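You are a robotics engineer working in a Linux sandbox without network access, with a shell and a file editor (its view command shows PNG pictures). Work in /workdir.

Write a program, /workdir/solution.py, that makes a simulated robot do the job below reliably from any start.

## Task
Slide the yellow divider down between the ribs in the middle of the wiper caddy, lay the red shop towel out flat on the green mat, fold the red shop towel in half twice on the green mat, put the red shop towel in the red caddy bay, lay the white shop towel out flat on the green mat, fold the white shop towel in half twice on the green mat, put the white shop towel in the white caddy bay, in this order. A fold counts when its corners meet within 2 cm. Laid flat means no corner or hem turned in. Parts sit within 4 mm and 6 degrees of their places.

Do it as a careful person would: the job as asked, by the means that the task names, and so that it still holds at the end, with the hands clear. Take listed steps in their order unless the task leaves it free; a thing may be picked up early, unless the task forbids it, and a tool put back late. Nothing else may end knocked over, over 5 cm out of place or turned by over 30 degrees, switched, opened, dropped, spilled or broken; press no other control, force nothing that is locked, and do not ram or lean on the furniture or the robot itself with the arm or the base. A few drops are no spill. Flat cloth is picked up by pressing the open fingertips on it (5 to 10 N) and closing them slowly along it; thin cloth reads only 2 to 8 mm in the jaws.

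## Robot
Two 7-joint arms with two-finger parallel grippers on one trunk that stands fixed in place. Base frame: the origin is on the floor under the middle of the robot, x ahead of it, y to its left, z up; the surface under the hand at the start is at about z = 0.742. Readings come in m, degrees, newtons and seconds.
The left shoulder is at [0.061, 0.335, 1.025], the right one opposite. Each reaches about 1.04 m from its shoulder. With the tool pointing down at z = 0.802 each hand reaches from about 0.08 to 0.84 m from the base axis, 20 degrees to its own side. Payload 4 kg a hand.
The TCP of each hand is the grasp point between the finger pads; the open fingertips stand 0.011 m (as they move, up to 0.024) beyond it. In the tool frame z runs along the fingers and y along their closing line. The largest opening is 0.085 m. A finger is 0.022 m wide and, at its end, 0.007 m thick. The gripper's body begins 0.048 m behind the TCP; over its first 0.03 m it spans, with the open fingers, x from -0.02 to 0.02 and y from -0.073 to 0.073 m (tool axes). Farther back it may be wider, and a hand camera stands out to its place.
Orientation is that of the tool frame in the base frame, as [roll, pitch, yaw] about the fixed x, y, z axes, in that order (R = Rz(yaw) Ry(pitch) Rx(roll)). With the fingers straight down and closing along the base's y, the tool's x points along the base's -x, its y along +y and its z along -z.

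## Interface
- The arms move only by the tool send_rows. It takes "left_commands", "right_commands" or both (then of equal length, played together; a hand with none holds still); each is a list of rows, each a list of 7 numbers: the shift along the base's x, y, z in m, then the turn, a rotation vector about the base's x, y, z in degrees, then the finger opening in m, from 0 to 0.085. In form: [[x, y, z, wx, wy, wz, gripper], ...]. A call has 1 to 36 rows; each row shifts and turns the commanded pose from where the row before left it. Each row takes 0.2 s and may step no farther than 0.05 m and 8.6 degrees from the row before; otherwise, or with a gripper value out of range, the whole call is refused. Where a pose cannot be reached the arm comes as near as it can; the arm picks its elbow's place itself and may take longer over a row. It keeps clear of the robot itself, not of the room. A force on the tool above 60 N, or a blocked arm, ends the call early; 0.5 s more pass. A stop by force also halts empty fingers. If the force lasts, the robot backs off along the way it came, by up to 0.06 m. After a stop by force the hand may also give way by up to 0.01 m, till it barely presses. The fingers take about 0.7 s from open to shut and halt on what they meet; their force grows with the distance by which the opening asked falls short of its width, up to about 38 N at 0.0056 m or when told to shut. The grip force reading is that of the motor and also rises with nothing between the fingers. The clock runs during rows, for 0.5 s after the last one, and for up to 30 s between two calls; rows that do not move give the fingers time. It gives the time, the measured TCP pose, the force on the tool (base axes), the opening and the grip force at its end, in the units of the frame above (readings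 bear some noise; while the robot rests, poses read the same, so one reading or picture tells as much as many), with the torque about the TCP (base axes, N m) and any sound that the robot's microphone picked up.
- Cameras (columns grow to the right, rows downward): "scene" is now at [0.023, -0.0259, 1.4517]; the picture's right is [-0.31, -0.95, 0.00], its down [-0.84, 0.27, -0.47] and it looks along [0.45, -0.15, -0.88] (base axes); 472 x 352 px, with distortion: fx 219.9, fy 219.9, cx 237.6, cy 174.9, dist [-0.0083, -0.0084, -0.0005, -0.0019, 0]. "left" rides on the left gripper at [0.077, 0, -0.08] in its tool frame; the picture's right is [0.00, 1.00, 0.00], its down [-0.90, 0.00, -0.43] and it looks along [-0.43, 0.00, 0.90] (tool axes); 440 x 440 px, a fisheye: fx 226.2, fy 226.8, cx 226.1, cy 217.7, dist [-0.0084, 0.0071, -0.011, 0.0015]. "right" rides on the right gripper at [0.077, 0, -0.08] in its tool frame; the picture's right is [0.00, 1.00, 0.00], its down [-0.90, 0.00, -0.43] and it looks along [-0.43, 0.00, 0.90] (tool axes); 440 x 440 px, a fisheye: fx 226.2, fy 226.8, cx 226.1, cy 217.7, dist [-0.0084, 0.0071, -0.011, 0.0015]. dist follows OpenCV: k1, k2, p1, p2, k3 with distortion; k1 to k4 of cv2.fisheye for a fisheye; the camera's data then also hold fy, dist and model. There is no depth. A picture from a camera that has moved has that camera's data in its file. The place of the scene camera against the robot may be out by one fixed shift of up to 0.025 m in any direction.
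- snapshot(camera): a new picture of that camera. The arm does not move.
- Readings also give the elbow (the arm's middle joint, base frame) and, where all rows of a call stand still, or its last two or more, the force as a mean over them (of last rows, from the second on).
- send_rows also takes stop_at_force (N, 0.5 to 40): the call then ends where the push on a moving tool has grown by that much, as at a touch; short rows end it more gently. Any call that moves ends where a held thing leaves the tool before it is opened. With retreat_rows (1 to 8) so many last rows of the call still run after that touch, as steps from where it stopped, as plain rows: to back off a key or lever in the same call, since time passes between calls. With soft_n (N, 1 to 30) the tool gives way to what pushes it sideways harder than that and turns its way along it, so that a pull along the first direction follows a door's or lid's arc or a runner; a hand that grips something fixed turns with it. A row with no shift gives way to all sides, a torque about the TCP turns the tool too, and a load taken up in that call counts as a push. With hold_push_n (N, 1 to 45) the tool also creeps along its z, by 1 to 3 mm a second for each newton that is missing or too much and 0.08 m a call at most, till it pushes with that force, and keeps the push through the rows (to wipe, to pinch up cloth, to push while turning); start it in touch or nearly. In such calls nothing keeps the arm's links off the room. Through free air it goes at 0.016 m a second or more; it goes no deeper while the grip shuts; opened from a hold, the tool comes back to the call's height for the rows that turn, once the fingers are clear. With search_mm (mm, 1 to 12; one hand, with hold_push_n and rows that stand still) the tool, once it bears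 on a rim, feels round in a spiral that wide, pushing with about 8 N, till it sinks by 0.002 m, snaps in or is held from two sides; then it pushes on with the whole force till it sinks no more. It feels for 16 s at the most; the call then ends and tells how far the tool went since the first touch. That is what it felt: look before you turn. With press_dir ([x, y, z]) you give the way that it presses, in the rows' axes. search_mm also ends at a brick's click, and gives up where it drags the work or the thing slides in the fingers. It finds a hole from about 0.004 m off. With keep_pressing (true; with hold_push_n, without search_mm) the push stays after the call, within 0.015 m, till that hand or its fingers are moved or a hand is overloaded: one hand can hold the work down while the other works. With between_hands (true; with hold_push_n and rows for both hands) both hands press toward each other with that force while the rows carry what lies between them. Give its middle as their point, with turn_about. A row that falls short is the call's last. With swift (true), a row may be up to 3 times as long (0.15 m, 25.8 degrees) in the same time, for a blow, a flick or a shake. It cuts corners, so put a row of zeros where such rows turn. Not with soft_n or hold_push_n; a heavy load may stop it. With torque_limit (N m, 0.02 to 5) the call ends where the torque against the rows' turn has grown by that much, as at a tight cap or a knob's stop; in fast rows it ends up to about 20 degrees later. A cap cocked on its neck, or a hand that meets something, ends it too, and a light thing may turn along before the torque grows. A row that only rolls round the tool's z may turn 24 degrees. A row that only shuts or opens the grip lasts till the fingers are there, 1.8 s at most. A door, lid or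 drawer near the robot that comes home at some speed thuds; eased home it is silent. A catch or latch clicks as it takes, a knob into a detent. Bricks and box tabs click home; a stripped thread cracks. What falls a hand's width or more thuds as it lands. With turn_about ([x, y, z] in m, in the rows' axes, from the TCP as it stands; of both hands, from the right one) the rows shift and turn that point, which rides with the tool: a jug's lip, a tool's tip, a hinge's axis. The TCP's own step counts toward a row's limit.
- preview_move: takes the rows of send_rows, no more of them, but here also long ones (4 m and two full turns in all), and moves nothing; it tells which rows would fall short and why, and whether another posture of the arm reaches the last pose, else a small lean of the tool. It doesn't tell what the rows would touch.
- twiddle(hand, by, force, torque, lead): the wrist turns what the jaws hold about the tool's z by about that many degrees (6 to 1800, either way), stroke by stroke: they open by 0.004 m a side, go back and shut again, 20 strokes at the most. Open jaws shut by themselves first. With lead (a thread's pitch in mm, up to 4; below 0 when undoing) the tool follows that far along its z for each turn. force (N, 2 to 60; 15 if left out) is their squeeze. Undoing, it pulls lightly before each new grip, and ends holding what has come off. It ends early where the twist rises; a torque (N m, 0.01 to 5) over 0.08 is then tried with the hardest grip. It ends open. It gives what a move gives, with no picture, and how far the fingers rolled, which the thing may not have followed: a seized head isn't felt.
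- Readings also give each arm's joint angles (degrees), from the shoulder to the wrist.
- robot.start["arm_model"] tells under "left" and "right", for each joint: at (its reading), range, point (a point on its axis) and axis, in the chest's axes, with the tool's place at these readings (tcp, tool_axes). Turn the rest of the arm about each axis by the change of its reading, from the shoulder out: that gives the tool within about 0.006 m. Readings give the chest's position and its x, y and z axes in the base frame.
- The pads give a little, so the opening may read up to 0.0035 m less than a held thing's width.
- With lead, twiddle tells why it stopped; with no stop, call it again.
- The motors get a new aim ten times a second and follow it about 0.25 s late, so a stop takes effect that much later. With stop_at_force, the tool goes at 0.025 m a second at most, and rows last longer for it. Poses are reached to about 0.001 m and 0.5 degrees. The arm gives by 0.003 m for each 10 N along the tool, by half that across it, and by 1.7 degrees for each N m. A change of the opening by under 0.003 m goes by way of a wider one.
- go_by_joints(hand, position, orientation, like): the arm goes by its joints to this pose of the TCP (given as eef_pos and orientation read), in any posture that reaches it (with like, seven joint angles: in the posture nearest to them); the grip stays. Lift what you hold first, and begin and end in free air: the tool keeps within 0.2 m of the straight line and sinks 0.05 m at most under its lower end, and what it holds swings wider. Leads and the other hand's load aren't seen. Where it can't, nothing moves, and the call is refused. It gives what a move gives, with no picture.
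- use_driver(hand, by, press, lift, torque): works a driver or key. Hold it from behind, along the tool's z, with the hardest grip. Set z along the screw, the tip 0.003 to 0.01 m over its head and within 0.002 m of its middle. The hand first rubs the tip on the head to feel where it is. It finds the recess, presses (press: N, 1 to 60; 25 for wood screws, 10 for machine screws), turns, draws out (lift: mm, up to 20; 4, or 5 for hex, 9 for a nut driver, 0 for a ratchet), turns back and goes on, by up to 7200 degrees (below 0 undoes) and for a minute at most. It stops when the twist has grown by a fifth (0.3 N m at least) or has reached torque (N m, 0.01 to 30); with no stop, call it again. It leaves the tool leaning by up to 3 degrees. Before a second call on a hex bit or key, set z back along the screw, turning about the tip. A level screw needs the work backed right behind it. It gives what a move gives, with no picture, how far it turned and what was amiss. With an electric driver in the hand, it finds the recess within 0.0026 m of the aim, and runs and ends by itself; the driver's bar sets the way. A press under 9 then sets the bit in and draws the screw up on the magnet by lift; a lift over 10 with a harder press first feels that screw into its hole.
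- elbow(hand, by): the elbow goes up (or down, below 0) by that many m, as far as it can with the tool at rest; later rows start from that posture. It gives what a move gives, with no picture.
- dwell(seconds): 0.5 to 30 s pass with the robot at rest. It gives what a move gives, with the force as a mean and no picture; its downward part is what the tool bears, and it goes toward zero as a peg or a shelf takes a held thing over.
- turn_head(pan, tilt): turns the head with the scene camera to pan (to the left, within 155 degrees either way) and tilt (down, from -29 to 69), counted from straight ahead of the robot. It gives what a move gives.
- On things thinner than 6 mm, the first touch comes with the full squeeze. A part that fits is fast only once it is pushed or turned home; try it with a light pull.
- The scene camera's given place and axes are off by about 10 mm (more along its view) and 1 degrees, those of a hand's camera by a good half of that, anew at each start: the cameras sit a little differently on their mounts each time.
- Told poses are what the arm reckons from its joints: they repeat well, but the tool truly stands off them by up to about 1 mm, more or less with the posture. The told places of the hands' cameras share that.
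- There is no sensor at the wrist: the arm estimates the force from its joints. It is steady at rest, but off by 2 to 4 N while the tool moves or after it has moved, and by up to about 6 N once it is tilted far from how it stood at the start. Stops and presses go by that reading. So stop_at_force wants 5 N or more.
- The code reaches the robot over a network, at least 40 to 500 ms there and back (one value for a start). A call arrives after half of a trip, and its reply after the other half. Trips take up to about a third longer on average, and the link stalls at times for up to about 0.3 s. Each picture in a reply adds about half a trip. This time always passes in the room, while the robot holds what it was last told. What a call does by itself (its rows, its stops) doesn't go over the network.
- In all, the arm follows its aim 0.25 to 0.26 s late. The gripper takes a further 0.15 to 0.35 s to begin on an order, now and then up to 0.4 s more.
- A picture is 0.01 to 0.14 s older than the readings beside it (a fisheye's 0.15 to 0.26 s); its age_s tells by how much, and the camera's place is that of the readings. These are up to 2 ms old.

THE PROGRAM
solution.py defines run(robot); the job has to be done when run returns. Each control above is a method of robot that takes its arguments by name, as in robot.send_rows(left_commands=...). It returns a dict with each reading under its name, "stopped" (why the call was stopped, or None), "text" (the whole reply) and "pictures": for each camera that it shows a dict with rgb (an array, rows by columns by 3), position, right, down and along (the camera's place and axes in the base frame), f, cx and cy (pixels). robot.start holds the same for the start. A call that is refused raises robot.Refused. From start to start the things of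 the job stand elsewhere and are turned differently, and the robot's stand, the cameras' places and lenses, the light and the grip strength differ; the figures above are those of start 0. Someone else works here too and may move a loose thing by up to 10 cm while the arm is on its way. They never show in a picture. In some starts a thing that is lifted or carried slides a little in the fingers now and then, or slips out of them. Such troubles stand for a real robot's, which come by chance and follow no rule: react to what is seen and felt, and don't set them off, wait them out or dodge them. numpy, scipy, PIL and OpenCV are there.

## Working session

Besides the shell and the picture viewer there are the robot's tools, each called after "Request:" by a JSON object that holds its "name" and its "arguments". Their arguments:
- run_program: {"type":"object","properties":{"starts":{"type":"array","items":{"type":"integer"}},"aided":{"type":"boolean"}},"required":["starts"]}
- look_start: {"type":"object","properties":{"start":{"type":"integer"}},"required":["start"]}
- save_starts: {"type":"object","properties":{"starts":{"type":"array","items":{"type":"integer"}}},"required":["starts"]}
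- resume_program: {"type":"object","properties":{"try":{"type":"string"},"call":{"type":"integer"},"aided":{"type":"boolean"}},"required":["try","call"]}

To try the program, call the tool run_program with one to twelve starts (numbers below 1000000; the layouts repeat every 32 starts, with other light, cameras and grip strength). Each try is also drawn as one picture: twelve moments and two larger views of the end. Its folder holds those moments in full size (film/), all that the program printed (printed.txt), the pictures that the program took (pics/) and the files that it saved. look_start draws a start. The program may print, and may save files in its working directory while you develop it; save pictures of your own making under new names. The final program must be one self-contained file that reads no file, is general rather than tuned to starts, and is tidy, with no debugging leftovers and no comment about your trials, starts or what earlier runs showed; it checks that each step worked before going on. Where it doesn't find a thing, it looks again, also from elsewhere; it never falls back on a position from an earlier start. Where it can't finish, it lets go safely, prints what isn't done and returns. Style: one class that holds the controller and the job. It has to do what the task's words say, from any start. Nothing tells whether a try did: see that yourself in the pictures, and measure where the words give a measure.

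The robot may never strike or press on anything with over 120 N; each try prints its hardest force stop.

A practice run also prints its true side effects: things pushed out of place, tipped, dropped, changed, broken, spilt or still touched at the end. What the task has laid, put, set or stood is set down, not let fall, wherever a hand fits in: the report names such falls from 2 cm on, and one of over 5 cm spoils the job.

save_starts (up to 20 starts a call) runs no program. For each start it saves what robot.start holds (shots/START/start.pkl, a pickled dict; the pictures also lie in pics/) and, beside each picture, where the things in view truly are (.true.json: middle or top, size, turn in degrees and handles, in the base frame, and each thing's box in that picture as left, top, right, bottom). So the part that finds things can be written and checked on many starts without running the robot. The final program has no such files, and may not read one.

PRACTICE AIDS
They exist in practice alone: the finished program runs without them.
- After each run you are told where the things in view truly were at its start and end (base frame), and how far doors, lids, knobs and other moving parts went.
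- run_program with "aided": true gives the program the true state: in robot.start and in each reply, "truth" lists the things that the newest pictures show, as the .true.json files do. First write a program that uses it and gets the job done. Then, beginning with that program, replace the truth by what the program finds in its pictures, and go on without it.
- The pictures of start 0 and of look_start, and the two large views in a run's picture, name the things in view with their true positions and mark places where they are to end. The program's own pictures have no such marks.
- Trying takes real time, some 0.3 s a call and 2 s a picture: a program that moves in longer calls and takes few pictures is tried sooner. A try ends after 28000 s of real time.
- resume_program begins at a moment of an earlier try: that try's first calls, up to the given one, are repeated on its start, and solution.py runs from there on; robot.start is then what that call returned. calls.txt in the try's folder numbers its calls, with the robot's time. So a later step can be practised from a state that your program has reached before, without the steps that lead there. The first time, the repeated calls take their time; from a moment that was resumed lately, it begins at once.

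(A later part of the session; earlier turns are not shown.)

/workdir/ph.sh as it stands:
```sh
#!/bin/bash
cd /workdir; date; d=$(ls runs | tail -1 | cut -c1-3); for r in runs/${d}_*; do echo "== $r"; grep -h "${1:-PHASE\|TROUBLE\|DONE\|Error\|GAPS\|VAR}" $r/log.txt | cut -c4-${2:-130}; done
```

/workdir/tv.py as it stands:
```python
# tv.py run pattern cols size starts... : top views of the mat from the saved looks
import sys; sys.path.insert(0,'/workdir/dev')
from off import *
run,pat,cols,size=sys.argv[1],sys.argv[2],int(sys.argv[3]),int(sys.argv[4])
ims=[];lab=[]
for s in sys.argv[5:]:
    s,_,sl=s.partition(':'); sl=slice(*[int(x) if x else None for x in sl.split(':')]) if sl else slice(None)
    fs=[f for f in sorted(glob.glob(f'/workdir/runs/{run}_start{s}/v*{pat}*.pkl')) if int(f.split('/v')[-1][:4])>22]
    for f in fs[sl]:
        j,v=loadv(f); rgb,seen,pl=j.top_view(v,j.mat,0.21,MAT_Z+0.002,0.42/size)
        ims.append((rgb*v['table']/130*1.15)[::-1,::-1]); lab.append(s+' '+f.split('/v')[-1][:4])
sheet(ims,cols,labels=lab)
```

Request:
{"name": "run_program", "arguments": {"starts": [0,1,2,3,6,8,9,14,15,18,21,23], "aided": true}}

```text
start 0: the program ran to its end; ended at 610 s after 235 calls; force stops 0; side effects: none; picture: runs/072_start0/film.png
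truly, at the start (base frame, m): yellow divider middle [0.709, -0.208, 0.774], turned -84.0 degrees; red shop towel middle [0.43, 0.181, 0.754], its own corners [[0.352, 0.239, 0.746], [0.381, 0.156, 0.766], [0.532, 0.128, 0.741], [0.481, 0.27, 0.741]], 28% lying open; green mat top [0.483, -0.14, 0.742], turned -90.0 degrees; red caddy bay top [0.62, -0.475, 0.744], turned -90.0 degrees; white shop towel middle [0.657, 0.178, 0.751], its own corners [[0.567, 0.087, 0.741], [0.718, 0.078, 0.741], [0.767, 0.245, 0.741], [0.629, 0.257, 0.759]], 33% lying open; white caddy bay top [0.42, -0.475, 0.744], turned -90.0 degrees; wiper caddy middle [0.52, -0.475, 0.762], turned -90.0 degrees; divider rest middle [0.709, -0.208, 0.751], turned -84.0 degrees
truly, at the end (base frame, m): yellow divider middle [0.52, -0.475, 0.774], turned -90.0 degrees; red shop towel middle [0.636, -0.478, 0.749], its own corners [[0.712, -0.401, 0.745], [0.7, -0.407, 0.745], [0.716, -0.42, 0.746], [0.708, -0.418, 0.753]], 26% lying open; green mat top [0.483, -0.14, 0.742], turned -90.0 degrees; red caddy bay top [0.62, -0.475, 0.744], turned -90.0 degrees; white shop towel middle [0.496, -0.103, 0.744], its own corners [[0.338, -0.257, 0.745], [0.633, -0.259, 0.743], [0.635, 0.04, 0.743], [0.355, 0.043, 0.743]], 97% lying open; white caddy bay top [0.42, -0.475, 0.744], turned -90.0 degrees; wiper caddy middle [0.52, -0.475, 0.762], turned -90.0 degrees

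start 1: the program ran to its end; ended at 577 s after 217 calls; force stops 0; side effects: none; picture: runs/072_start1/film.png
truly, at the start (base frame, m): yellow divider middle [0.764, -0.128, 0.774], turned -91.0 degrees; red shop towel middle [0.404, 0.232, 0.754], its own corners [[0.333, 0.3, 0.747], [0.352, 0.215, 0.766], [0.497, 0.167, 0.741], [0.465, 0.313, 0.741]], 27% lying open; green mat top [0.483, -0.09, 0.742], turned -90.0 degrees; red caddy bay top [0.62, -0.425, 0.744], turned -90.0 degrees; white shop towel middle [0.653, 0.291, 0.751], its own corners [[0.562, 0.201, 0.741], [0.713, 0.191, 0.741], [0.751, 0.347, 0.741], [0.627, 0.369, 0.76]], 33% lying open; white caddy bay top [0.42, -0.425, 0.744], turned -90.0 degrees; wiper caddy middle [0.52, -0.425, 0.762], turned -90.0 degrees; divider rest middle [0.764, -0.128, 0.751], turned -91.0 degrees
truly, at the end (base frame, m): yellow divider middle [0.52, -0.425, 0.774], turned -90.0 degrees; red shop towel middle [0.515, -0.094, 0.744], its own corners [[0.649, 0.079, 0.744], [0.386, 0.018, 0.743], [0.386, -0.258, 0.743], [0.673, -0.22, 0.746]], 98% lying open; green mat top [0.483, -0.09, 0.742], turned -90.0 degrees; red caddy bay top [0.62, -0.425, 0.744], turned -90.0 degrees; white shop towel middle [0.653, 0.291, 0.751], its own corners [[0.562, 0.201, 0.741], [0.713, 0.191, 0.741], [0.751, 0.347, 0.741], [0.627, 0.369, 0.76]], 33% lying open; white caddy bay top [0.42, -0.425, 0.744], turned -90.0 degrees; wiper caddy middle [0.52, -0.425, 0.762], turned -90.0 degrees

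start 2: the program ran to its end; ended at 570 s after 233 calls; force stops 0; side effects: none; picture: runs/072_start2/film.png
truly, at the start (base frame, m): yellow divider middle [0.848, -0.038, 0.774], turned -89.0 degrees; red shop towel middle [0.525, 0.362, 0.754], its own corners [[0.45, 0.425, 0.747], [0.475, 0.34, 0.766], [0.622, 0.301, 0.741], [0.58, 0.447, 0.741]], 27% lying open; green mat top [0.583, -0.04, 0.742], turned -90.0 degrees; red caddy bay top [0.72, -0.375, 0.744], turned -90.0 degrees; white shop towel middle [0.758, 0.326, 0.751], its own corners [[0.697, 0.214, 0.742], [0.844, 0.247, 0.741], [0.828, 0.402, 0.74], [0.708, 0.394, 0.759]], 33% lying open; white caddy bay top [0.52, -0.375, 0.744], turned -90.0 degrees; wiper caddy middle [0.62, -0.375, 0.762], turned -90.0 degrees
truly, at the end (base frame, m): yellow divider middle [0.62, -0.376, 0.774], turned -90.0 degrees; red shop towel middle [0.596, -0.031, 0.756], its own corners [[0.507, -0.172, 0.773], [0.53, 0.009, 0.758], [0.629, 0.129, 0.749], [0.542, 0.019, 0.746]], 31% lying open; green mat top [0.583, -0.04, 0.742], turned -90.0 degrees; red caddy bay top [0.72, -0.375, 0.744], turned -90.0 degrees; white shop towel middle [0.758, 0.326, 0.751], its own corners [[0.697, 0.213, 0.741], [0.844, 0.247, 0.741], [0.828, 0.402, 0.74], [0.708, 0.394, 0.759]], 33% lying open; white caddy bay top [0.52, -0.375, 0.744], turned -90.0 degrees; wiper caddy middle [0.62, -0.375, 0.762], turned -90.0 degrees

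start 3: the program ran to its end; ended at 613 s after 220 calls; force stops 0; side effects: none; picture: runs/072_start3/film.png
truly, at the start (base frame, m): yellow divider middle [0.84, -0.081, 0.774], turned -69.0 degrees; red shop towel middle [0.538, 0.328, 0.754], its own corners [[0.468, 0.396, 0.746], [0.486, 0.31, 0.767], [0.632, 0.263, 0.741], [0.599, 0.41, 0.741]], 27% lying open; green mat top [0.583, -0.04, 0.742], turned -90.0 degrees; red caddy bay top [0.72, -0.375, 0.744], turned -90.0 degrees; white shop towel middle [0.779, 0.315, 0.751], its own corners [[0.72, 0.202, 0.741], [0.866, 0.238, 0.741], [0.857, 0.402, 0.741], [0.728, 0.383, 0.76]], 33% lying open; white caddy bay top [0.52, -0.375, 0.744], turned -90.0 degrees; wiper caddy middle [0.62, -0.375, 0.762], turned -90.0 degrees
truly, at the end (base frame, m): yellow divider middle [0.62, -0.375, 0.774], turned -90.0 degrees; red shop towel middle [0.651, -0.03, 0.747], its own corners [[0.639, 0.175, 0.751], [0.523, -0.073, 0.743], [0.737, -0.195, 0.751], [0.614, 0.007, 0.743]], 58% lying open; green mat top [0.583, -0.04, 0.742], turned -90.0 degrees; red caddy bay top [0.72, -0.375, 0.744], turned -90.0 degrees; white shop towel middle [0.779, 0.315, 0.751], its own corners [[0.72, 0.202, 0.741], [0.866, 0.238, 0.741], [0.857, 0.402, 0.741], [0.728, 0.383, 0.76]], 33% lying open; white caddy bay top [0.52, -0.375, 0.744], turned -90.0 degrees; wiper caddy middle [0.62, -0.375, 0.762], turned -90.0 degrees

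start 6: the program ran to its end; ended at 576 s after 231 calls; force stops 0; side effects: none; picture: runs/072_start6/film.png
truly, at the start (base frame, m): yellow divider middle [0.821, -0.046, 0.774], turned -90.0 degrees; red shop towel middle [0.474, 0.388, 0.754], its own corners [[0.406, 0.459, 0.746], [0.421, 0.371, 0.767], [0.564, 0.318, 0.741], [0.539, 0.466, 0.741]], 28% lying open; green mat top [0.582, 0.01, 0.742], turned -90.0 degrees; red caddy bay top [0.72, -0.325, 0.744], turned -90.0 degrees; white shop towel middle [0.75, 0.337, 0.751], its own corners [[0.651, 0.256, 0.742], [0.799, 0.232, 0.741], [0.852, 0.384, 0.741], [0.729, 0.419, 0.759]], 33% lying open; white caddy bay top [0.52, -0.325, 0.744], turned -90.0 degrees
truly, at the end (base frame, m): yellow divider middle [0.62, -0.325, 0.774], turned -90.0 degrees; red shop towel middle [0.713, -0.299, 0.755], its own corners [[0.681, -0.176, 0.783], [0.661, -0.185, 0.779], [0.796, -0.278, 0.745], [0.815, -0.274, 0.747]], 34% lying open; green mat top [0.582, 0.01, 0.742], turned -90.0 degrees; red caddy bay top [0.72, -0.325, 0.744], turned -90.0 degrees; white shop towel middle [0.479, -0.125, 0.75], its own corners [[0.462, -0.201, 0.741], [0.667, -0.138, 0.743], [0.391, -0.09, 0.756], [0.362, -0.139, 0.664]], 34% lying open; white caddy bay top [0.52, -0.325, 0.744], turned -90.0 degrees; wiper caddy middle [0.62, -0.325, 0.762], turned -90.0 degrees
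Spreading the white towel again: the cloth could not be carried there
Spreading the white towel again: the white towel was not where it had been seen

start 8: the program ran to its end; ended at 659 s after 248 calls; force stops 0; side effects: none; picture: runs/072_start8/film.png
truly, at the start (base frame, m): yellow divider middle [0.854, -0.209, 0.774], turned -92.0 degrees; red shop towel middle [0.518, 0.114, 0.754], its own corners [[0.467, 0.198, 0.747], [0.463, 0.11, 0.767], [0.59, 0.025, 0.741], [0.598, 0.176, 0.741]], 28% lying open; green mat top [0.583, -0.19, 0.742], turned -90.0 degrees; red caddy bay top [0.72, -0.525, 0.744], turned -90.0 degrees; white shop towel middle [0.782, 0.15, 0.751], its own corners [[0.675, 0.08, 0.741], [0.819, 0.039, 0.741], [0.889, 0.185, 0.741], [0.771, 0.233, 0.76]], 33% lying open; white caddy bay top [0.52, -0.525, 0.744], turned -90.0 degrees; wiper caddy middle [0.62, -0.525, 0.762], turned -90.0 degrees; divider rest middle [0.854, -0.209, 0.751], turned -92.0 degrees
truly, at the end (base frame, m): yellow divider middle [0.621, -0.524, 0.774], turned -90.0 degrees; red shop towel middle [0.526, -0.077, 0.748], its own corners [[0.614, -0.012, 0.743], [0.613, -0.021, 0.743], [0.551, 0.018, 0.743], [0.532, 0.03, 0.743]], 30% lying open; green mat top [0.583, -0.19, 0.742], turned -90.0 degrees; red caddy bay top [0.72, -0.525, 0.744], turned -90.0 degrees; white shop towel middle [0.782, 0.15, 0.751], its own corners [[0.675, 0.08, 0.741], [0.819, 0.039, 0.741], [0.889, 0.185, 0.741], [0.771, 0.233, 0.76]], 33% lying open; white caddy bay top [0.52, -0.525, 0.744], turned -90.0 degrees; wiper caddy middle [0.62, -0.525, 0.762], turned -90.0 degrees

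start 9: the program ran to its end; ended at 569 s after 202 calls; force stops 0; side effects: none; picture: runs/072_start9/film.png
truly, at the start (base frame, m): yellow divider middle [0.777, -0.09, 0.774], turned -87.0 degrees; red shop towel middle [0.486, 0.334, 0.754], its own corners [[0.401, 0.383, 0.747], [0.44, 0.304, 0.767], [0.593, 0.293, 0.741], [0.527, 0.427, 0.741]], 27% lying open; green mat top [0.533, -0.04, 0.742], turned -90.0 degrees; red caddy bay top [0.67, -0.375, 0.744], turned -90.0 degrees; white shop towel middle [0.725, 0.263, 0.751], its own corners [[0.642, 0.167, 0.741], [0.793, 0.169, 0.741], [0.83, 0.339, 0.741], [0.692, 0.339, 0.76]], 33% lying open; white caddy bay top [0.47, -0.375, 0.744], turned -90.0 degrees; wiper caddy middle [0.57, -0.375, 0.762], turned -90.0 degrees
truly, at the end (base frame, m): yellow divider middle [0.571, -0.374, 0.774], turned -90.0 degrees; red shop towel middle [0.533, 0.001, 0.745], its own corners [[0.412, -0.171, 0.748], [0.664, -0.106, 0.743], [0.654, 0.171, 0.742], [0.37, 0.095, 0.756]], 89% lying open; green mat top [0.533, -0.04, 0.742], turned -90.0 degrees; red caddy bay top [0.67, -0.375, 0.744], turned -90.0 degrees; white shop towel middle [0.723, 0.262, 0.751], its own corners [[0.63, 0.164, 0.743], [0.793, 0.169, 0.741], [0.83, 0.339, 0.741], [0.691, 0.339, 0.76]], 35% lying open; white caddy bay top [0.47, -0.375, 0.744], turned -90.0 degrees; wiper caddy middle [0.57, -0.375, 0.762], turned -90.0 degrees

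start 14: the program ran to its end; ended at 593 s after 234 calls; force stops 0; side effects: none; picture: runs/072_start14/film.png
truly, at the start (base frame, m): yellow divider middle [0.775, 0.025, 0.774], turned -104.0 degrees; red shop towel middle [0.444, 0.368, 0.754], its own corners [[0.36, 0.42, 0.747], [0.397, 0.34, 0.767], [0.549, 0.323, 0.741], [0.487, 0.46, 0.741]], 27% lying open; green mat top [0.533, 0.01, 0.742], turned -90.0 degrees; red caddy bay top [0.67, -0.325, 0.744], turned -90.0 degrees; white shop towel middle [0.734, 0.416, 0.751], its own corners [[0.71, 0.291, 0.741], [0.84, 0.365, 0.741], [0.785, 0.519, 0.741], [0.665, 0.467, 0.76]], 34% lying open; white caddy bay top [0.47, -0.325, 0.744], turned -90.0 degrees; wiper caddy middle [0.57, -0.325, 0.762], turned -90.0 degrees
truly, at the end (base frame, m): yellow divider middle [0.57, -0.325, 0.774], turned -90.0 degrees; red shop towel middle [0.533, 0.031, 0.744], its own corners [[0.391, -0.13, 0.743], [0.392, 0.158, 0.754], [0.674, 0.18, 0.743], [0.677, -0.106, 0.743]], 97% lying open; green mat top [0.533, 0.01, 0.742], turned -90.0 degrees; red caddy bay top [0.67, -0.325, 0.744], turned -90.0 degrees; white shop towel middle [0.734, 0.416, 0.751], its own corners [[0.71, 0.291, 0.741], [0.84, 0.365, 0.741], [0.785, 0.519, 0.741], [0.665, 0.467, 0.76]], 34% lying open; white caddy bay top [0.47, -0.325, 0.744], turned -90.0 degrees; wiper caddy middle [0.57, -0.325, 0.762], turned -90.0 degrees

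start 15: the program ran to its end; ended at 583 s after 219 calls; force stops 0; side effects: none; picture: runs/072_start15/film.png
truly, at the start (base frame, m): yellow divider middle [0.788, -0.224, 0.774], turned -115.0 degrees; red shop towel middle [0.486, 0.179, 0.754], its own corners [[0.413, 0.244, 0.747], [0.435, 0.159, 0.767], [0.582, 0.117, 0.741], [0.544, 0.263, 0.741]], 27% lying open; green mat top [0.533, -0.14, 0.742], turned -90.0 degrees; red caddy bay top [0.67, -0.475, 0.744], turned -90.0 degrees; white shop towel middle [0.759, 0.221, 0.751], its own corners [[0.714, 0.101, 0.742], [0.855, 0.154, 0.741], [0.826, 0.315, 0.741], [0.701, 0.283, 0.76]], 34% lying open; white caddy bay top [0.47, -0.475, 0.744], turned -90.0 degrees; wiper caddy middle [0.57, -0.475, 0.762], turned -90.0 degrees; divider rest middle [0.788, -0.224, 0.751], turned -115.0 degrees
truly, at the end (base frame, m): yellow divider middle [0.57, -0.476, 0.774], turned -90.0 degrees; red shop towel middle [0.463, -0.137, 0.748], its own corners [[0.64, -0.094, 0.743], [0.401, 0.032, 0.743], [0.394, -0.2, 0.743], [0.46, -0.209, 0.743]], 55% lying open; green mat top [0.533, -0.14, 0.742], turned -90.0 degrees; red caddy bay top [0.67, -0.475, 0.744], turned -90.0 degrees; white shop towel middle [0.759, 0.221, 0.751], its own corners [[0.714, 0.101, 0.742], [0.855, 0.154, 0.741], [0.826, 0.315, 0.741], [0.701, 0.283, 0.76]], 34% lying open; white caddy bay top [0.47, -0.475, 0.744], turned -90.0 degrees; wiper caddy middle [0.57, -0.475, 0.762], turned -90.0 degrees

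start 18: the program ran to its end; ended at 614 s after 237 calls; force stops 0; side effects: none; picture: runs/072_start18/film.png
truly, at the start (base frame, m): yellow divider middle [0.799, -0.27, 0.774], turned -96.0 degrees; red shop towel middle [0.477, 0.166, 0.754], its own corners [[0.423, 0.249, 0.747], [0.422, 0.16, 0.767], [0.553, 0.081, 0.741], [0.555, 0.232, 0.741]], 27% lying open; green mat top [0.533, -0.19, 0.742], turned -90.0 degrees; red caddy bay top [0.67, -0.525, 0.744], turned -90.0 degrees; white shop towel middle [0.716, 0.172, 0.751], its own corners [[0.666, 0.054, 0.742], [0.808, 0.1, 0.741], [0.796, 0.272, 0.741], [0.66, 0.238, 0.759]], 33% lying open; white caddy bay top [0.47, -0.525, 0.744], turned -90.0 degrees; wiper caddy middle [0.57, -0.525, 0.762], turned -90.0 degrees
truly, at the end (base frame, m): yellow divider middle [0.572, -0.525, 0.774], turned -90.0 degrees; red shop towel middle [0.533, -0.171, 0.744], its own corners [[0.379, -0.013, 0.743], [0.398, -0.311, 0.743], [0.676, -0.321, 0.743], [0.678, -0.025, 0.745]], 95% lying open; green mat top [0.533, -0.19, 0.742], turned -90.0 degrees; red caddy bay top [0.671, -0.525, 0.744], turned -90.0 degrees; white shop towel middle [0.716, 0.172, 0.751], its own corners [[0.666, 0.054, 0.742], [0.808, 0.1, 0.741], [0.796, 0.272, 0.741], [0.66, 0.238, 0.759]], 33% lying open; white caddy bay top [0.471, -0.525, 0.744], turned -90.0 degrees; wiper caddy middle [0.571, -0.525, 0.762], turned -90.0 degrees
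Trouble with fitting the divider: stopped in row 12 (right hand): the held thing left the tool; the commanded pose is now the measured one
Trouble with fitting the divider: stopped in row 2 (right hand): the held thing left the tool; the commanded pose is now the measured one
Taking up the red towel again: the cloth could not be carried there

start 21: the program ran to its end; ended at 569 s after 216 calls; force stops 0; side effects: none; picture: runs/072_start21/film.png
truly, at the start (base frame, m): yellow divider middle [0.859, -0.176, 0.774], turned -70.0 degrees; red shop towel middle [0.545, 0.285, 0.754], its own corners [[0.467, 0.346, 0.747], [0.496, 0.262, 0.766], [0.645, 0.229, 0.741], [0.597, 0.372, 0.741]], 27% lying open; green mat top [0.583, -0.09, 0.742], turned -90.0 degrees; red caddy bay top [0.72, -0.425, 0.744], turned -90.0 degrees; white shop towel middle [0.793, 0.301, 0.751], its own corners [[0.719, 0.197, 0.741], [0.869, 0.212, 0.741], [0.881, 0.373, 0.741], [0.754, 0.377, 0.758]], 33% lying open; white caddy bay top [0.52, -0.425, 0.744], turned -90.0 degrees; wiper caddy middle [0.62, -0.425, 0.762], turned -90.0 degrees
truly, at the end (base frame, m): yellow divider middle [0.621, -0.425, 0.774], turned -90.0 degrees; red shop towel middle [0.577, -0.078, 0.744], its own corners [[0.729, 0.079, 0.743], [0.442, 0.072, 0.743], [0.428, -0.222, 0.743], [0.722, -0.218, 0.743]], 98% lying open; green mat top [0.583, -0.09, 0.742], turned -90.0 degrees; red caddy bay top [0.72, -0.425, 0.744], turned -90.0 degrees; white shop towel middle [0.793, 0.301, 0.751], its own corners [[0.728, 0.187, 0.741], [0.869, 0.212, 0.741], [0.881, 0.373, 0.741], [0.754, 0.377, 0.758]], 33% lying open; white caddy bay top [0.52, -0.425, 0.744], turned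 -90.0 degrees; wiper caddy middle [0.62, -0.425, 0.762], turned -90.0 degrees
Trouble with fitting the divider: stopped in row 12 (left hand): the held thing left the tool; the commanded pose is now the measured one
Taking up the red towel again: a pinch on the red towel caught nothing

start 23: the program ran to its end; ended at 578 s after 213 calls; force stops 0; side effects: none; picture: runs/072_start23/film.png
truly, at the start (base frame, m): yellow divider middle [0.757, -0.262, 0.774], turned -88.0 degrees; red shop towel middle [0.445, 0.104, 0.754], its own corners [[0.377, 0.175, 0.748], [0.392, 0.089, 0.767], [0.535, 0.034, 0.741], [0.509, 0.183, 0.741]], 27% lying open; green mat top [0.483, -0.19, 0.742], turned -90.0 degrees; red caddy bay top [0.62, -0.525, 0.744], turned -90.0 degrees; white shop towel middle [0.675, 0.201, 0.751], its own corners [[0.592, 0.104, 0.741], [0.742, 0.106, 0.741], [0.775, 0.268, 0.741], [0.641, 0.278, 0.76]], 33% lying open; white caddy bay top [0.42, -0.525, 0.744], turned -90.0 degrees; wiper caddy middle [0.52, -0.525, 0.762], turned -90.0 degrees; divider rest middle [0.757, -0.262, 0.751], turned -88.0 degrees
truly, at the end (base frame, m): yellow divider middle [0.52, -0.526, 0.774], turned -90.0 degrees; red shop towel middle [0.492, -0.161, 0.745], its own corners [[0.64, -0.322, 0.743], [0.348, -0.308, 0.743], [0.348, -0.016, 0.743], [0.641, -0.03, 0.743]], 96% lying open; green mat top [0.483, -0.19, 0.742], turned -90.0 degrees; red caddy bay top [0.62, -0.525, 0.744], turned -90.0 degrees; white shop towel middle [0.675, 0.201, 0.751], its own corners [[0.592, 0.104, 0.741], [0.742, 0.106, 0.741], [0.775, 0.268, 0.741], [0.641, 0.278, 0.76]], 33% lying open; white caddy bay top [0.42, -0.525, 0.744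], turned -90.0 degrees; wiper caddy middle [0.52, -0.525, 0.762], turned -90.0 degrees
Taking up the red towel again: the cloth could not be carried there
```

```bash
cd /workdir && ./ph.sh "PHASE\|TROUBLE\|DONE\|Error\|GAPS\|VAR\|drawn_in\|is_folded" 170 | sed -e "s/>> drawn_in(\(right\|left\).*= /DI \1 /" -e "s/VAR {'SECOND_FOLD': {'push': \([0-9.]*\).*/VAR push \1/" -e "s/>> is_folded(<([0-9, ]*)>,/isf/" | grep -v "PHASE pinched\|PHASE hanging\|PHASE taken\|PHASE lifted"
```

```text
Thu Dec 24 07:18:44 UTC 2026
== runs/072_start0
PHASE flat red t 236.7 sides [294. 298. 297. 298.] diag [424. 416.] z [1. 1. 1. 2.] top 0.752 open 0.98
isf 0) = True
VAR {'BARE_HEM': 0.0}
GAPS 2.1 2.1 37.6 37.8
PHASE F1 max 7 x [ 3. -1. -2.  1.] y [-147. -150.  146.  151.] z [1. 1. 5. 1.] at [ 616. -113.] top 0.757 open 0.51 gap 85.1 85.1
isf 1) = True
VAR push 20.0
9] shoot right drawn_in
DI right (0.0170, 0.0130)
0] shoot left drawn_in
DI left (0.0200, 0.0390)
GAPS 2.1 2.4 37.8 38.0
PHASE F2 max 29 x [-13.   7.   0.   6.] y [-11.  -5.   5.  11.] z [3. 1. 3. 1.] at [596.  14.] top 0.77 open 0.26 gap 84.7 84.7
isf 2) = True
VAR {'STOW_ASIDE': 0.012}
PHASE hung max 24 x [-10.   6.   2.   1.] y [-5. -8. 11.  1.] z [36. 38. 45. 23.] at [ 687. -332.] top 0.922 open 0.08 gap 84.7 2.4
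PHASE in max 21 x [-8.  9. -3.  3.] y [ 1. -7. -4. 10.] z [ 6.  6. 17.  3.] at [ 698. -414.] top 0.772 open 0.24 gap 84.7 2.4
PHASE stowed max 20 x [-9.  9. -3.  2.] y [ 1. -7. -4. 10.] z [ 6.  6. 17.  3.] at [ 698. -413.] top 0.77 open 0.26 gap 84.7 85.1
VAR stroke 0.02
PHASE smoothed max 21 x [-9.  7. -1.  3.] y [ 4. -8. -6. 10.] z [ 3.  4. 11.  3.] at [ 709. -412.] top 0.77 open 0.26 gap 84.7 85.1
 if s.robot.t > LIMIT and name in ('hang_and_lay', 'drag', 'shake_out'): raise TimeoutError
eoutError
== runs/072_start1
PHASE flat red t 198.3 sides [296. 292. 298. 298.] diag [415. 423.] z [1. 1. 1. 7.] top 0.749 open 0.98
isf 0) = True
VAR {'BARE_HEM': 0.005}
GAPS 2.0 2.0 43.6 43.7
PHASE F1 max 21 x [ 10.   7.   0. -18.] y [-146. -154.  145.  154.] z [1. 2. 6. 1.] at [611. -56.] top 0.768 open 0.53 gap 85.1 85.1
isf 1) = True
VAR push 20.0
6] shoot right drawn_in
DI right (0.0210, 0.0110)
7] shoot left drawn_in
DI left (0.0140, 0.0010)
3] shoot left drawn_in
DI left (0.0150, 0.0300)
GAPS 2.0 2.0 44.4 43.5
PHASE F2 max 142 x [-53.  65.  51. -62.] y [-22. -20.  -2.  44.] z [3. 1. 4. 7.] at [543.  23.] top 0.77 open 0.32 gap 85.1 85.1
isf 2) = False
 if s.robot.t > LIMIT and name in ('hang_and_lay', 'drag', 'shake_out'): raise TimeoutError
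eoutError
== runs/072_start14
PHASE flat red t 185.6 sides [300. 293. 296. 292.] diag [420. 416.] z [1. 1. 1. 4.] top 0.748 open 0.98
isf 0) = True
VAR {'BARE_HEM': 0.0}
GAPS 2.0 2.0 34.0 33.5
PHASE F1 max 18 x [-9.  9.  5. -4.] y [-151. -147.  149.  150.] z [1. 1. 5. 1.] at [601.  -7.] top 0.757 open 0.53 gap 84.8 84.8
isf 1) = True
VAR push 12.0
1] shoot right drawn_in
DI right (0.0240, 0.0200)
2] shoot left drawn_in
DI left (0.0090, -0.0030)
8] shoot left drawn_in
DI left (0.0150, 0.0370)
GAPS 2.0 2.0 33.6 33.6
PHASE F2 max 100 x [-47.  42.  40. -35.] y [  6. -32.  -7.  32.] z [1. 1. 4. 1.] at [564.  31.] top 0.78 open 0.31 gap 85.3 84.8
isf 2) = False
 if s.robot.t > LIMIT and name in ('hang_and_lay', 'drag', 'shake_out'): raise TimeoutError
eoutError
== runs/072_start15
PHASE flat red t 226.8 sides [301. 296. 296. 295.] diag [426. 414.] z [1. 1. 1. 1.] top 0.751 open 1.0
isf 0) = True
VAR {'BARE_HEM': 0.0}
GAPS 2.0 2.0 39.6 40.2
PHASE F1 max 12 x [ 3.  0. -2. -2.] y [-146. -152.  143.  155.] z [1. 1. 3. 1.] at [ 615. -116.] top 0.757 open 0.52 gap 84.8 85.3
isf 1) = True
VAR push 20.0
5] shoot right drawn_in
DI right (0.0240, 0.0180)
6] shoot left drawn_in
DI left (0.0260, 0.0080)
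GAPS 2.0 2.0 39.9 39.7
PHASE F2 max 110 x [-37.  36.  51. -49.] y [ 23. -21. -24.  22.] z [1. 7. 9. 2.] at [552.  34.] top 0.78 open 0.29 gap 85.3 85.3
isf 2) = False
 if s.robot.t > LIMIT and name in ('hang_and_lay', 'drag', 'shake_out'): raise TimeoutError
eoutError
== runs/072_start18
TROUBLE in level_divider stopped in row 12 (right hand): the held thing left the tool; the commanded pose is now the measured one
TROUBLE in insert_divider stopped in row 12 (right hand): the held thing left the tool; the commanded pose is now the measured one
TROUBLE in insert_divider stopped in row 2 (right hand): the held thing left the tool; the commanded pose is now the measured one
PHASE flat red t 275.5 sides [299. 291. 294. 295.] diag [420. 414.] z [1. 1. 2. 3.] top 0.751 open 0.97
isf 0) = True
VAR {'BARE_HEM': 0.005}
GAPS 2.0 2.0 34.5 34.9
PHASE F1 max 12 x [ 5. -4. -1. -1.] y [-146. -152.  144.  155.] z [1. 3. 5. 1.] at [ 613. -163.] top 0.758 open 0.52 gap 85.1 84.8
isf 1) = True
VAR push 20.0
7] shoot right drawn_in
DI right (0.0170, 0.0390)
8] shoot left drawn_in
DI left (0.0100, 0.0230)
GAPS 6.8 2.0 26.9 34.6
TROUBLE in fold_again the cloth could not be carried there
isf 1) = False
 if s.robot.t > LIMIT and name in ('hang_and_lay', 'drag', 'shake_out'): raise TimeoutError
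eoutError
== runs/072_start2
PHASE flat red t 226.0 sides [301. 292. 291. 294.] diag [420. 414.] z [1. 1. 6. 1.] top 0.75 open 0.98
isf 0) = True
VAR {'BARE_HEM': 0.0}
GAPS 2.0 2.0 42.0 42.1
PHASE F1 max 11 x [ 3. -2. -1. -1.] y [-148. -149.  143.  154.] z [1. 6. 2. 1.] at [615. -31.] top 0.757 open 0.51 gap 85.1 85.1
isf 1) = True
VAR push 12.0
7] shoot right drawn_in
DI right (0.0190, 0.0130)
8] shoot left drawn_in
DI left (0.0290, -0.0010)
GAPS 2.0 2.0 41.6 41.6
PHASE F2 max 150 x [-88.  62.  41. -16.] y [-12. -24.  -4.  38.] z [1. 1. 2. 2.] at [543.  24.] top 0.775 open 0.33 gap 84.8 84.8
isf 2) = False
 if s.robot.t > LIMIT and name in ('hang_and_lay', 'drag', 'shake_out'): raise TimeoutError
eoutError
== runs/072_start21
TROUBLE in insert_divider stopped in row 12 (left hand): the held thing left the tool; the commanded pose is now the measured one
PHASE flat red t 278.1 sides [299. 298. 284. 286.] diag [419. 406.] z [ 1.  1.  1. 15.] top 0.757 open 0.98
isf 0) = True
VAR {'BARE_HEM': 0.005}
GAPS 2.0 2.0 37.7 38.2
PHASE F1 max 22 x [ 6.  4. -8. -2.] y [-146. -146.  139.  153.] z [ 1.  2. 17.  1.] at [613. -63.] top 0.759 open 0.51 gap 85.2 85.2
isf 1) = True
VAR push 12.0
TROUBLE in fold_again a pinch on the red towel caught nothing
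isf 1) = True
VAR push 20.0
7] shoot right drawn_in
DI right (0.0220, 0.0210)
8] shoot left drawn_in
DI left (0.0070, -0.0040)
4] shoot left drawn_in
DI left (0.0210, -0.0000)
GAPS 2.4 1.6 37.1 38.0
PHASE F2 max 100 x [-18.  57. -15. -25.] y [ 30. -36. -10.  14.] z [ 1.  3. 20.  3.] at [560.  24.] top 0.772 open 0.3 gap 85.2 84.8
isf 2) = False
 if s.robot.t > LIMIT and name in ('hang_and_lay', 'drag', 'shake_out'): raise TimeoutError
eoutError
== runs/072_start23
PHASE flat red t 206.5 sides [300. 293. 286. 291.] diag [416. 412.] z [1. 2. 6. 3.] top 0.749 open 0.99
isf 0) = True
VAR {'BARE_HEM': 0.0}
GAPS 2.0 2.0 30.7 31.0
PHASE F1 max 12 x [ 5. -3. -3.  2.] y [-147. -147.  142.  153.] z [1. 7. 4. 1.] at [ 612. -165.] top 0.758 open 0.52 gap 85.3 84.8
isf 1) = True
VAR push 12.0
2] shoot right drawn_in
DI right (0.0140, 0.0330)
3] shoot left drawn_in
DI left (0.0280, 0.0350)
GAPS 2.0 1.5 30.3 31.2
TROUBLE in fold_again the cloth could not be carried there
isf 1) = False
 if s.robot.t > LIMIT and name in ('hang_and_lay', 'drag', 'shake_out'): raise TimeoutError
eoutError
== runs/072_start3
PHASE flat red t 352.8 sides [295. 287. 297. 294.] diag [410. 420.] z [1. 1. 3. 9.] top 0.751 open 0.97
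isf 0) = True
VAR {'BARE_HEM': 0.005}
GAPS 2.0 2.0 44.9 45.1
PHASE F1 max 12 x [ 3.  2. -5.  1.] y [-150. -149.  148.  152.] z [ 1.  4. 10.  1.] at [616. -32.] top 0.758 open 0.52 gap 85.3 85.3
isf 1) = True
VAR push 20.0
3] shoot right drawn_in
DI right (0.0070, 0.0120)
4] shoot left drawn_in
DI left (0.0260, 0.0390)
GAPS 2.0 2.0 44.5 44.5
PHASE F2 max 103 x [-66.  24.  36.   6.] y [-13.  -7.  -6.  26.] z [1. 1. 3. 1.] at [556.  28.] top 0.775 open 0.3 gap 85.3 85.3
isf 2) = False
 if s.robot.t > LIMIT and name in ('hang_and_lay', 'drag', 'shake_out'): raise TimeoutError
eoutError
== runs/072_start6
PHASE flat red t 343.0 sides [295. 288. 297. 295.] diag [409. 422.] z [ 2.  1. 10.  2.] top 0.755 open 0.98
isf 0) = True
VAR {'BARE_HEM': 0.005}
GAPS 2.0 2.0 22.3 22.4
PHASE F1 max 10 x [ 3. -1. -3.  1.] y [-150. -148.  149.  150.] z [ 1. 10.  3.  1.] at [616.  -2.] top 0.758 open 0.52 gap 85.0 85.0
isf 1) = True
VAR push 20.0
1] shoot right drawn_in
DI right (0.0270, 0.0170)
2] shoot left drawn_in
DI left (0.0360, 0.0390)
GAPS 2.3 2.0 22.8 22.5
PHASE F2 max 45 x [-15.   5.  17.  -7.] y [ 12. -24.  -6.  18.] z [ 1. 10. 12.  1.] at [568.  30.] top 0.764 open 0.28 gap 85.0 85.0
isf 2) = True
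VAR {'STOW_ASIDE': 0.012}
PHASE hung max 187 x [-80.  73.  85. -78.] y [ 39. -55. -37.  52.] z [ 1. 27. 23.  1.] at [ 699. -145.] top 0.915 open 0.15 gap 85.0 2.0
PHASE in max 171 x [-76.  58.  74. -57.] y [ 39. -48. -43.  52.] z [17.  5.  5. 19.] at [ 733. -228.] top 0.792 open 0.32 gap 85.0 2.0
PHASE stowed max 172 x [-76.  58.  75. -57.] y [ 38. -48. -44.  52.] z [17.  4.  5. 20.] at [ 733. -228.] top 0.792 open 0.33 gap 85.0 84.6
VAR stroke 0.0
PHASE smoothed max 181 x [-77.  58.  77. -57.] y [ 43. -50. -46.  52.] z [37.  3.  5. 41.] at [ 738. -228.] top 0.8 open 0.34 gap 85.0 85.0
TROUBLE in hang_and_lay the cloth could not be carried there
TROUBLE in shake_out the white towel was not where it had been seen
 if s.robot.t > LIMIT and name in ('hang_and_lay', 'drag', 'shake_out'): raise TimeoutError
eoutError
== runs/072_start8
PHASE flat red t 323.6 sides [295. 288. 300. 290.] diag [410. 420.] z [5. 1. 1. 2.] top 0.75 open 0.97
isf 0) = True
VAR {'BARE_HEM': 0.0}
GAPS 1.9 1.9 20.5 25.6
PHASE F1 max 6 x [-8. -5.  7.  5.] y [-148. -152.  148.  153.] z [1. 1. 3. 1.] at [ 610. -169.] top 0.757 open 0.5 gap 85.1 85.1
isf 1) = True
VAR push 20.0
1] shoot right drawn_in
DI right (0.0050, 0.0180)
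2] shoot left drawn_in
DI left (0.0360, -0.0040)
GAPS 2.6 1.9 26.2 25.8
PHASE F2 max 148 x [-13.  57.  36. -79.] y [ 26. -34. -16.  24.] z [-1.  1.  2.  2.] at [551.   4.] top 0.767 open 0.33 gap 85.1 85.1
isf 2) = False
PHASE flat red t 572.9 sides [300. 297. 298. 293.] diag [423. 417.] z [1. 6. 3. 1.] top 0.749 open 1.0
isf 0) = True
VAR {'BARE_HEM': 0.005}
GAPS 1.9 1.9 25.4 25.5
PHASE F1 max 24 x [  5.   8.   5. -19.] y [-146. -152.  148.  152.] z [1. 7. 1. 1.] at [ 608. -154.] top 0.764 open 0.52 gap 85.1 85.1
isf 1) = True
VAR push 12.0
5] shoot right drawn_in
DI right (0.0170, 0.0350)
6] shoot left drawn_in
DI left (0.0020, 0.0220)
GAPS 1.6 1.9 25.9 26.2
PHASE F2 max 96 x [-26.  36.  36. -46.] y [ 14. -25. -16.  26.] z [1. 1. 1. 1.] at [578.   4.] top 0.774 open 0.3 gap 85.1 85.1
isf 2) = False
 if s.robot.t > LIMIT and name in ('hang_and_lay', 'drag', 'shake_out'): raise TimeoutError
eoutError
== runs/072_start9
PHASE flat red t 244.9 sides [301. 296. 291. 299.] diag [421. 419.] z [1. 1. 5. 3.] top 0.75 open 1.0
isf 0) = True
VAR {'BARE_HEM': 0.0}
GAPS 1.9 1.9 26.7 27.1
PHASE F1 max 8 x [ 3. -0. -2. -0.] y [-150. -146.  145.  152.] z [1. 5. 4. 1.] at [616. -36.] top 0.757 open 0.51 gap 85.2 84.8
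isf 1) = True
VAR push 12.0
8] shoot right drawn_in
DI right (0.0170, 0.0040)
9] shoot left drawn_in
DI left (0.0310, 0.0390)
GAPS 1.9 1.9 26.2 26.9
PHASE F2 max 86 x [-35.  42.  23. -31.] y [ -8. -13. -11.  33.] z [1. 1. 3. 1.] at [564.  32.] top 0.765 open 0.31 gap 85.2 85.2
isf 2) = False
 if s.robot.t > LIMIT and name in ('hang_and_lay', 'drag', 'shake_out'): raise TimeoutError
eoutError
```

```bash
cd /workdir && ./ph.sh "PHASE F1\|PHASE pinched\|PHASE hanging\|PHASE F2" 140; cat dev/tab.py; cat dev/tv.py
```

```text
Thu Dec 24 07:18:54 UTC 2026
== runs/072_start0
PHASE F1 max 7 x [ 3. -1. -2.  1.] y [-147. -150.  146.  151.] z [1. 1. 5. 1.] at [ 616. -113.] top 0.757 open 0.51 gap 85.1 85.1
PHASE pinched max 269 x [ 2.  6. -8. -1.] y [-133. -133.  129.  136.] z [1. 1. 5. 1.] at [ 610. -113.] top 0.774 open 0.43 gap 2.1 2.4
PHASE hanging max 23 x [  3.   6. -10.   1.] y [-6. -4. 10. -0.] z [25. 40. 32. 25.] at [596. 112.] top 0.926 open 0.09 gap 2.1 2.4
PHASE F2 max 29 x [-13.   7.   0.   6.] y [-11.  -5.   5.  11.] z [3. 1. 3. 1.] at [596.  14.] top 0.77 open 0.26 gap 84.7 84.7
== runs/072_start1
PHASE F1 max 21 x [ 10.   7.   0. -18.] y [-146. -154.  145.  154.] z [1. 2. 6. 1.] at [611. -56.] top 0.768 open 0.53 gap 85.1 85.1
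PHASE pinched max 291 x [  2.  14.   8. -24.] y [-140. -138.  128.  150.] z [1. 1. 5. 1.] at [588. -58.] top 0.77 open 0.48 gap 2.0 2.0
PHASE hanging max 112 x [-50.  50.  38. -38.] y [-31.   0.  26.   4.] z [ 1. 41. 28.  1.] at [556. 103.] top 0.918 open 0.12 gap 2.0 2.0
PHASE F2 max 142 x [-53.  65.  51. -62.] y [-22. -20.  -2.  44.] z [3. 1. 4. 7.] at [543.  23.] top 0.77 open 0.32 gap 85.1 85.1
== runs/072_start14
PHASE F1 max 18 x [-9.  9.  5. -4.] y [-151. -147.  149.  150.] z [1. 1. 5. 1.] at [601.  -7.] top 0.757 open 0.53 gap 84.8 84.8
PHASE pinched max 291 x [-19.  11.  14.  -5.] y [-146. -130.  130.  146.] z [1. 1. 5. 1.] at [589.  -6.] top 0.769 open 0.5 gap 2.0 2.0
PHASE hanging max 84 x [-38.  32.  35. -29.] y [-14.   4.  20. -10.] z [ 1. 40. 26.  1.] at [565. 112.] top 0.92 open 0.1 gap 2.0 2.0
PHASE F2 max 100 x [-47.  42.  40. -35.] y [  6. -32.  -7.  32.] z [1. 1. 4. 1.] at [564.  31.] top 0.78 open 0.31 gap 85.3 84.8
== runs/072_start15
PHASE F1 max 12 x [ 3.  0. -2. -2.] y [-146. -152.  143.  155.] z [1. 1. 3. 1.] at [ 615. -116.] top 0.757 open 0.52 gap 84.8 85.3
PHASE pinched max 286 x [-16.   5.   4.   8.] y [-143. -125.  127.  142.] z [1. 1. 4. 1.] at [ 607. -122.] top 0.774 open 0.45 gap 2.0 2.
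PHASE hanging max 87 x [-31.  24.  39. -31.] y [-25.  -5.   7.  24.] z [-1. 31. 40. -1.] at [559. 121.] top 0.928 open 0.1 gap 2.0 2.0
PHASE F2 max 110 x [-37.  36.  51. -49.] y [ 23. -21. -24.  22.] z [1. 7. 9. 2.] at [552.  34.] top 0.78 open 0.29 gap 85.3 85.3
== runs/072_start18
PHASE F1 max 12 x [ 5. -4. -1. -1.] y [-146. -152.  144.  155.] z [1. 3. 5. 1.] at [ 613. -163.] top 0.758 open 0.52 gap 85.1 84.8
PHASE pinched max 291 x [-6. -8.  9.  4.] y [-141. -136.  126.  150.] z [1. 3. 5. 1.] at [ 598. -168.] top 0.769 open 0.46 gap 6.8 2.0
== runs/072_start2
PHASE F1 max 11 x [ 3. -2. -1. -1.] y [-148. -149.  143.  154.] z [1. 6. 2. 1.] at [615. -31.] top 0.757 open 0.51 gap 85.1 85.1
PHASE pinched max 281 x [-4.  6. -3.  0.] y [-140. -126.  126.  140.] z [1. 5. 2. 1.] at [609. -32.] top 0.772 open 0.44 gap 2.0 2.0
PHASE hanging max 104 x [-52.  43.  23. -15.] y [-40. -16.  24.  32.] z [ 1. 37. 26.  1.] at [550. 114.] top 0.925 open 0.12 gap 2.0 2.0
PHASE F2 max 150 x [-88.  62.  41. -16.] y [-12. -24.  -4.  38.] z [1. 1. 2. 2.] at [543.  24.] top 0.775 open 0.33 gap 84.8 84.8
== runs/072_start21
PHASE F1 max 22 x [ 6.  4. -8. -2.] y [-146. -146.  139.  153.] z [ 1.  2. 17.  1.] at [613. -63.] top 0.759 open 0.51 gap 85.2 85.2
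PHASE pinched max 279 x [-24.  32. -11.   2.] y [-145. -104.  115.  133.] z [ 1.  1. 18.  1.] at [585. -67.] top 0.78 open 0.43 gap 2.4 1
PHASE hanging max 85 x [-16.  52. -12. -24.] y [-20. -16.  28.   8.] z [-1. 46. 41. 15.] at [558. 136.] top 0.933 open 0.11 gap 2.4 1.6
PHASE F2 max 100 x [-18.  57. -15. -25.] y [ 30. -36. -10.  14.] z [ 1.  3. 20.  3.] at [560.  24.] top 0.772 open 0.3 gap 85.2 84.8
== runs/072_start23
PHASE F1 max 12 x [ 5. -3. -3.  2.] y [-147. -147.  142.  153.] z [1. 7. 4. 1.] at [ 612. -165.] top 0.758 open 0.52 gap 85.3 84.8
PHASE pinched max 294 x [-2. -0.  0.  2.] y [-147. -127.  128.  147.] z [1. 6. 4. 1.] at [ 594. -166.] top 0.763 open 0.46 gap 2.0 1.5
== runs/072_start3
PHASE F1 max 12 x [ 3.  2. -5.  1.] y [-150. -149.  148.  152.] z [ 1.  4. 10.  1.] at [616. -32.] top 0.758 open 0.52 gap 85.3 85.3
PHASE pinched max 290 x [-2.  6. -3. -1.] y [-142. -134.  129.  148.] z [ 1.  3. 10.  1.] at [604. -31.] top 0.773 open 0.44 gap 2.0 2.0
PHASE hanging max 112 x [-62.  28.  34.  -2.] y [-24. -11.  23.  12.] z [ 1. 29. 33.  1.] at [556. 125.] top 0.917 open 0.13 gap 2.0 1.6
PHASE F2 max 103 x [-66.  24.  36.   6.] y [-13.  -7.  -6.  26.] z [1. 1. 3. 1.] at [556.  28.] top 0.775 open 0.3 gap 85.3 85.3
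== runs/072_start6
PHASE F1 max 10 x [ 3. -1. -3.  1.] y [-150. -148.  149.  150.] z [ 1. 10.  3.  1.] at [616.  -2.] top 0.758 open 0.52 gap 85.0 85.0
PHASE pinched max 285 x [-2.  4. -0. -2.] y [-142. -128.  128.  142.] z [ 1. 13.  3.  1.] at [598.  -2.] top 0.771 open 0.4 gap 2.3 2.0
PHASE hanging max 48 x [-15.   8.  16.  -9.] y [ -1. -23.  16.   7.] z [ 4. 35. 26.  2.] at [569. 118.] top 0.923 open 0.09 gap 2.3 2.0
PHASE F2 max 45 x [-15.   5.  17.  -7.] y [ 12. -24.  -6.  18.] z [ 1. 10. 12.  1.] at [568.  30.] top 0.764 open 0.28 gap 85.0 85.0
== runs/072_start8
PHASE F1 max 6 x [-8. -5.  7.  5.] y [-148. -152.  148.  153.] z [1. 1. 3. 1.] at [ 610. -169.] top 0.757 open 0.5 gap 85.1 85.1
PHASE pinched max 286 x [ 5. -2.  2. -4.] y [-137. -138.  127.  148.] z [1. 1. 3. 1.] at [ 603. -165.] top 0.765 open 0.46 gap 2.6 1.9
PHASE hanging max 86 x [-28.  31.  23. -27.] y [-36.   1.  28.   8.] z [-1. 37. 27. -1.] at [566.  84.] top 0.919 open 0.12 gap 2.6 1.9
PHASE F2 max 148 x [-13.  57.  36. -79.] y [ 26. -34. -16.  24.] z [-1.  1.  2.  2.] at [551.   4.] top 0.767 open 0.33 gap 85.1 85.1
PHASE F1 max 24 x [  5.   8.   5. -19.] y [-146. -152.  148.  152.] z [1. 7. 1. 1.] at [ 608. -154.] top 0.764 open 0.52 gap 85.1 85.1
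PHASE pinched max 277 x [  5.   5.   8. -17.] y [-130. -138.  128.  138.] z [1. 7. 1. 1.] at [ 606. -154.] top 0.765 open 0.46 gap 1.6 1.
PHASE hanging max 80 x [-27.  26.  35. -35.] y [ -9. -11.  -1.  22.] z [ 1. 28. 31. -1.] at [576.  92.] top 0.917 open 0.08 gap 1.6 1.9
PHASE F2 max 96 x [-26.  36.  36. -46.] y [ 14. -25. -16.  26.] z [1. 1. 1. 1.] at [578.   4.] top 0.774 open 0.3 gap 85.1 85.1
== runs/072_start9
PHASE F1 max 8 x [ 3. -0. -2. -0.] y [-150. -146.  145.  152.] z [1. 5. 4. 1.] at [616. -36.] top 0.757 open 0.51 gap 85.2 84.8
PHASE pinched max 297 x [-0. 10. -4. -6.] y [-147. -133.  130.  150.] z [1. 4. 3. 1.] at [602. -36.] top 0.769 open 0.46 gap 1.9 1.9
PHASE hanging max 71 x [-23.  33.  15. -24.] y [-28.  -8.  22.  14.] z [ 1. 28. 34.  1.] at [570. 126.] top 0.918 open 0.09 gap 1.9 1.9
PHASE F2 max 86 x [-35.  42.  23. -31.] y [ -8. -13. -11.  33.] z [1. 1. 3. 1.] at [564.  32.] top 0.765 open 0.31 gap 85.2 85.2
"""tab.py RUNPREFIX TAG : outline features of the view before each PHASE TAG line"""
import sys,re; sys.path.insert(0,'/workdir/dev')
from off import *
pre,tag=sys.argv[1],sys.argv[2]
ims=[];lab=[]
for d in sorted(glob.glob(f'/workdir/runs/{pre}_*')):
    last=None
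    for l in open(d+'/log.txt'):
        m=re.match(r'\[(\d+)\] shoot',l)
        if m: last=int(m[1])
        if 'PHASE '+tag in l:
            f=glob.glob(f'{d}/v{last:04d}_*')[0]; j,v=loadv(f)
            best=None
            for colour in ('red','white'):
                o=j.towel_in(v,colour)
                if o is not None and (best is None or np.linalg.norm(o.mean(0)-v['position'][:2])<np.linalg.norm(best[1].mean(0)-v['position'][:2])): best=colour,o
            if best is None: print(d,last,'none'); continue
            colour,o=best; c=j.corners_of(o); mid,size,turn=j.box_of(o,0)
            print(d.split('_')[-1],last,colour[0],'box',(1000*size).round(),'turn %.0f'%turn,'sides',(1000*j.sides_of(c)).round(),'fill %.3f'%(j.area_of(o)/size.prod()),'area %.3f'%(j.area_of(o)/TOWEL_SIDE**2),'|',l.strip()[6:110])
            half=float(sys.argv[3]) if len(sys.argv)>3 else 0.17
            rgb,seen,pl=j.top_view(v,mid,half,MAT_Z+0.002,half/130)
            rgb=np.ascontiguousarray(rgb[::-1,::-1])
            for p in v['truth'][colour+' shop towel']['own_corners']:
                q=(half-(np.array(p[:2])-mid))/(half/130); cv2.circle(rgb,(int(q[1]),int(q[0])),2,(255,255,0),-1)
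            ims.append(rgb); lab.append(d.split('start')[-1]+':'+str(last)+' '+l.split()[3])
sheet(ims,6,labels=lab)
# tv.py files... : top views with the true corners
import sys; sys.path.insert(0,'/workdir/dev')
from off import *
def tv(f, half=0.17, size=480, colour=None):
    j,v=loadv(f)
    best=None
    for c in ([colour] if colour else ('red','white')):
        t=v['truth'].get(c+' shop towel')
        if t:
            a=np.array(t['own_corners']); d=np.linalg.norm(a.mean(axis=0)[:2]-v['position'][:2])
            if best is None or d<best[0]: best=(d,c,a)
    _,c,a=best
    o=j.towel_in(v,c); m=o.mean(axis=0) if o is not None else a.mean(axis=0)[:2]
    cell=2*half/size
    rgb,seen,pl=j.top_view(v,m,half,MAT_Z+0.003,cell)
    im=np.ascontiguousarray(np.clip(rgb[::-1,::-1]*(1.3 if c=='red' else 0.9),0,255).astype(np.uint8))
    def px(p): return (int(round(size-1-(p[1]-m[1]+half)/cell)),int(round(size-1-(p[0]-m[0]+half)/cell)))
    for p in a: cv2.circle(im,px(p),2,(0,0,255),-1)
    if o is not None:
        for p in j.corners_of(o): cv2.circle(im,px(p),4,(255,255,0),1)
    return im,j,o,a
if __name__=='__main__':
    ims=[]
    for f in sys.argv[2:]:
        im,j,o,a=tv(f,float(sys.argv[1])); ims.append(im); print(f,(1000*j.corners_of(o)).round().tolist(),(1000*a).round().tolist())
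    sheet(ims,min(3,len(ims)))
```

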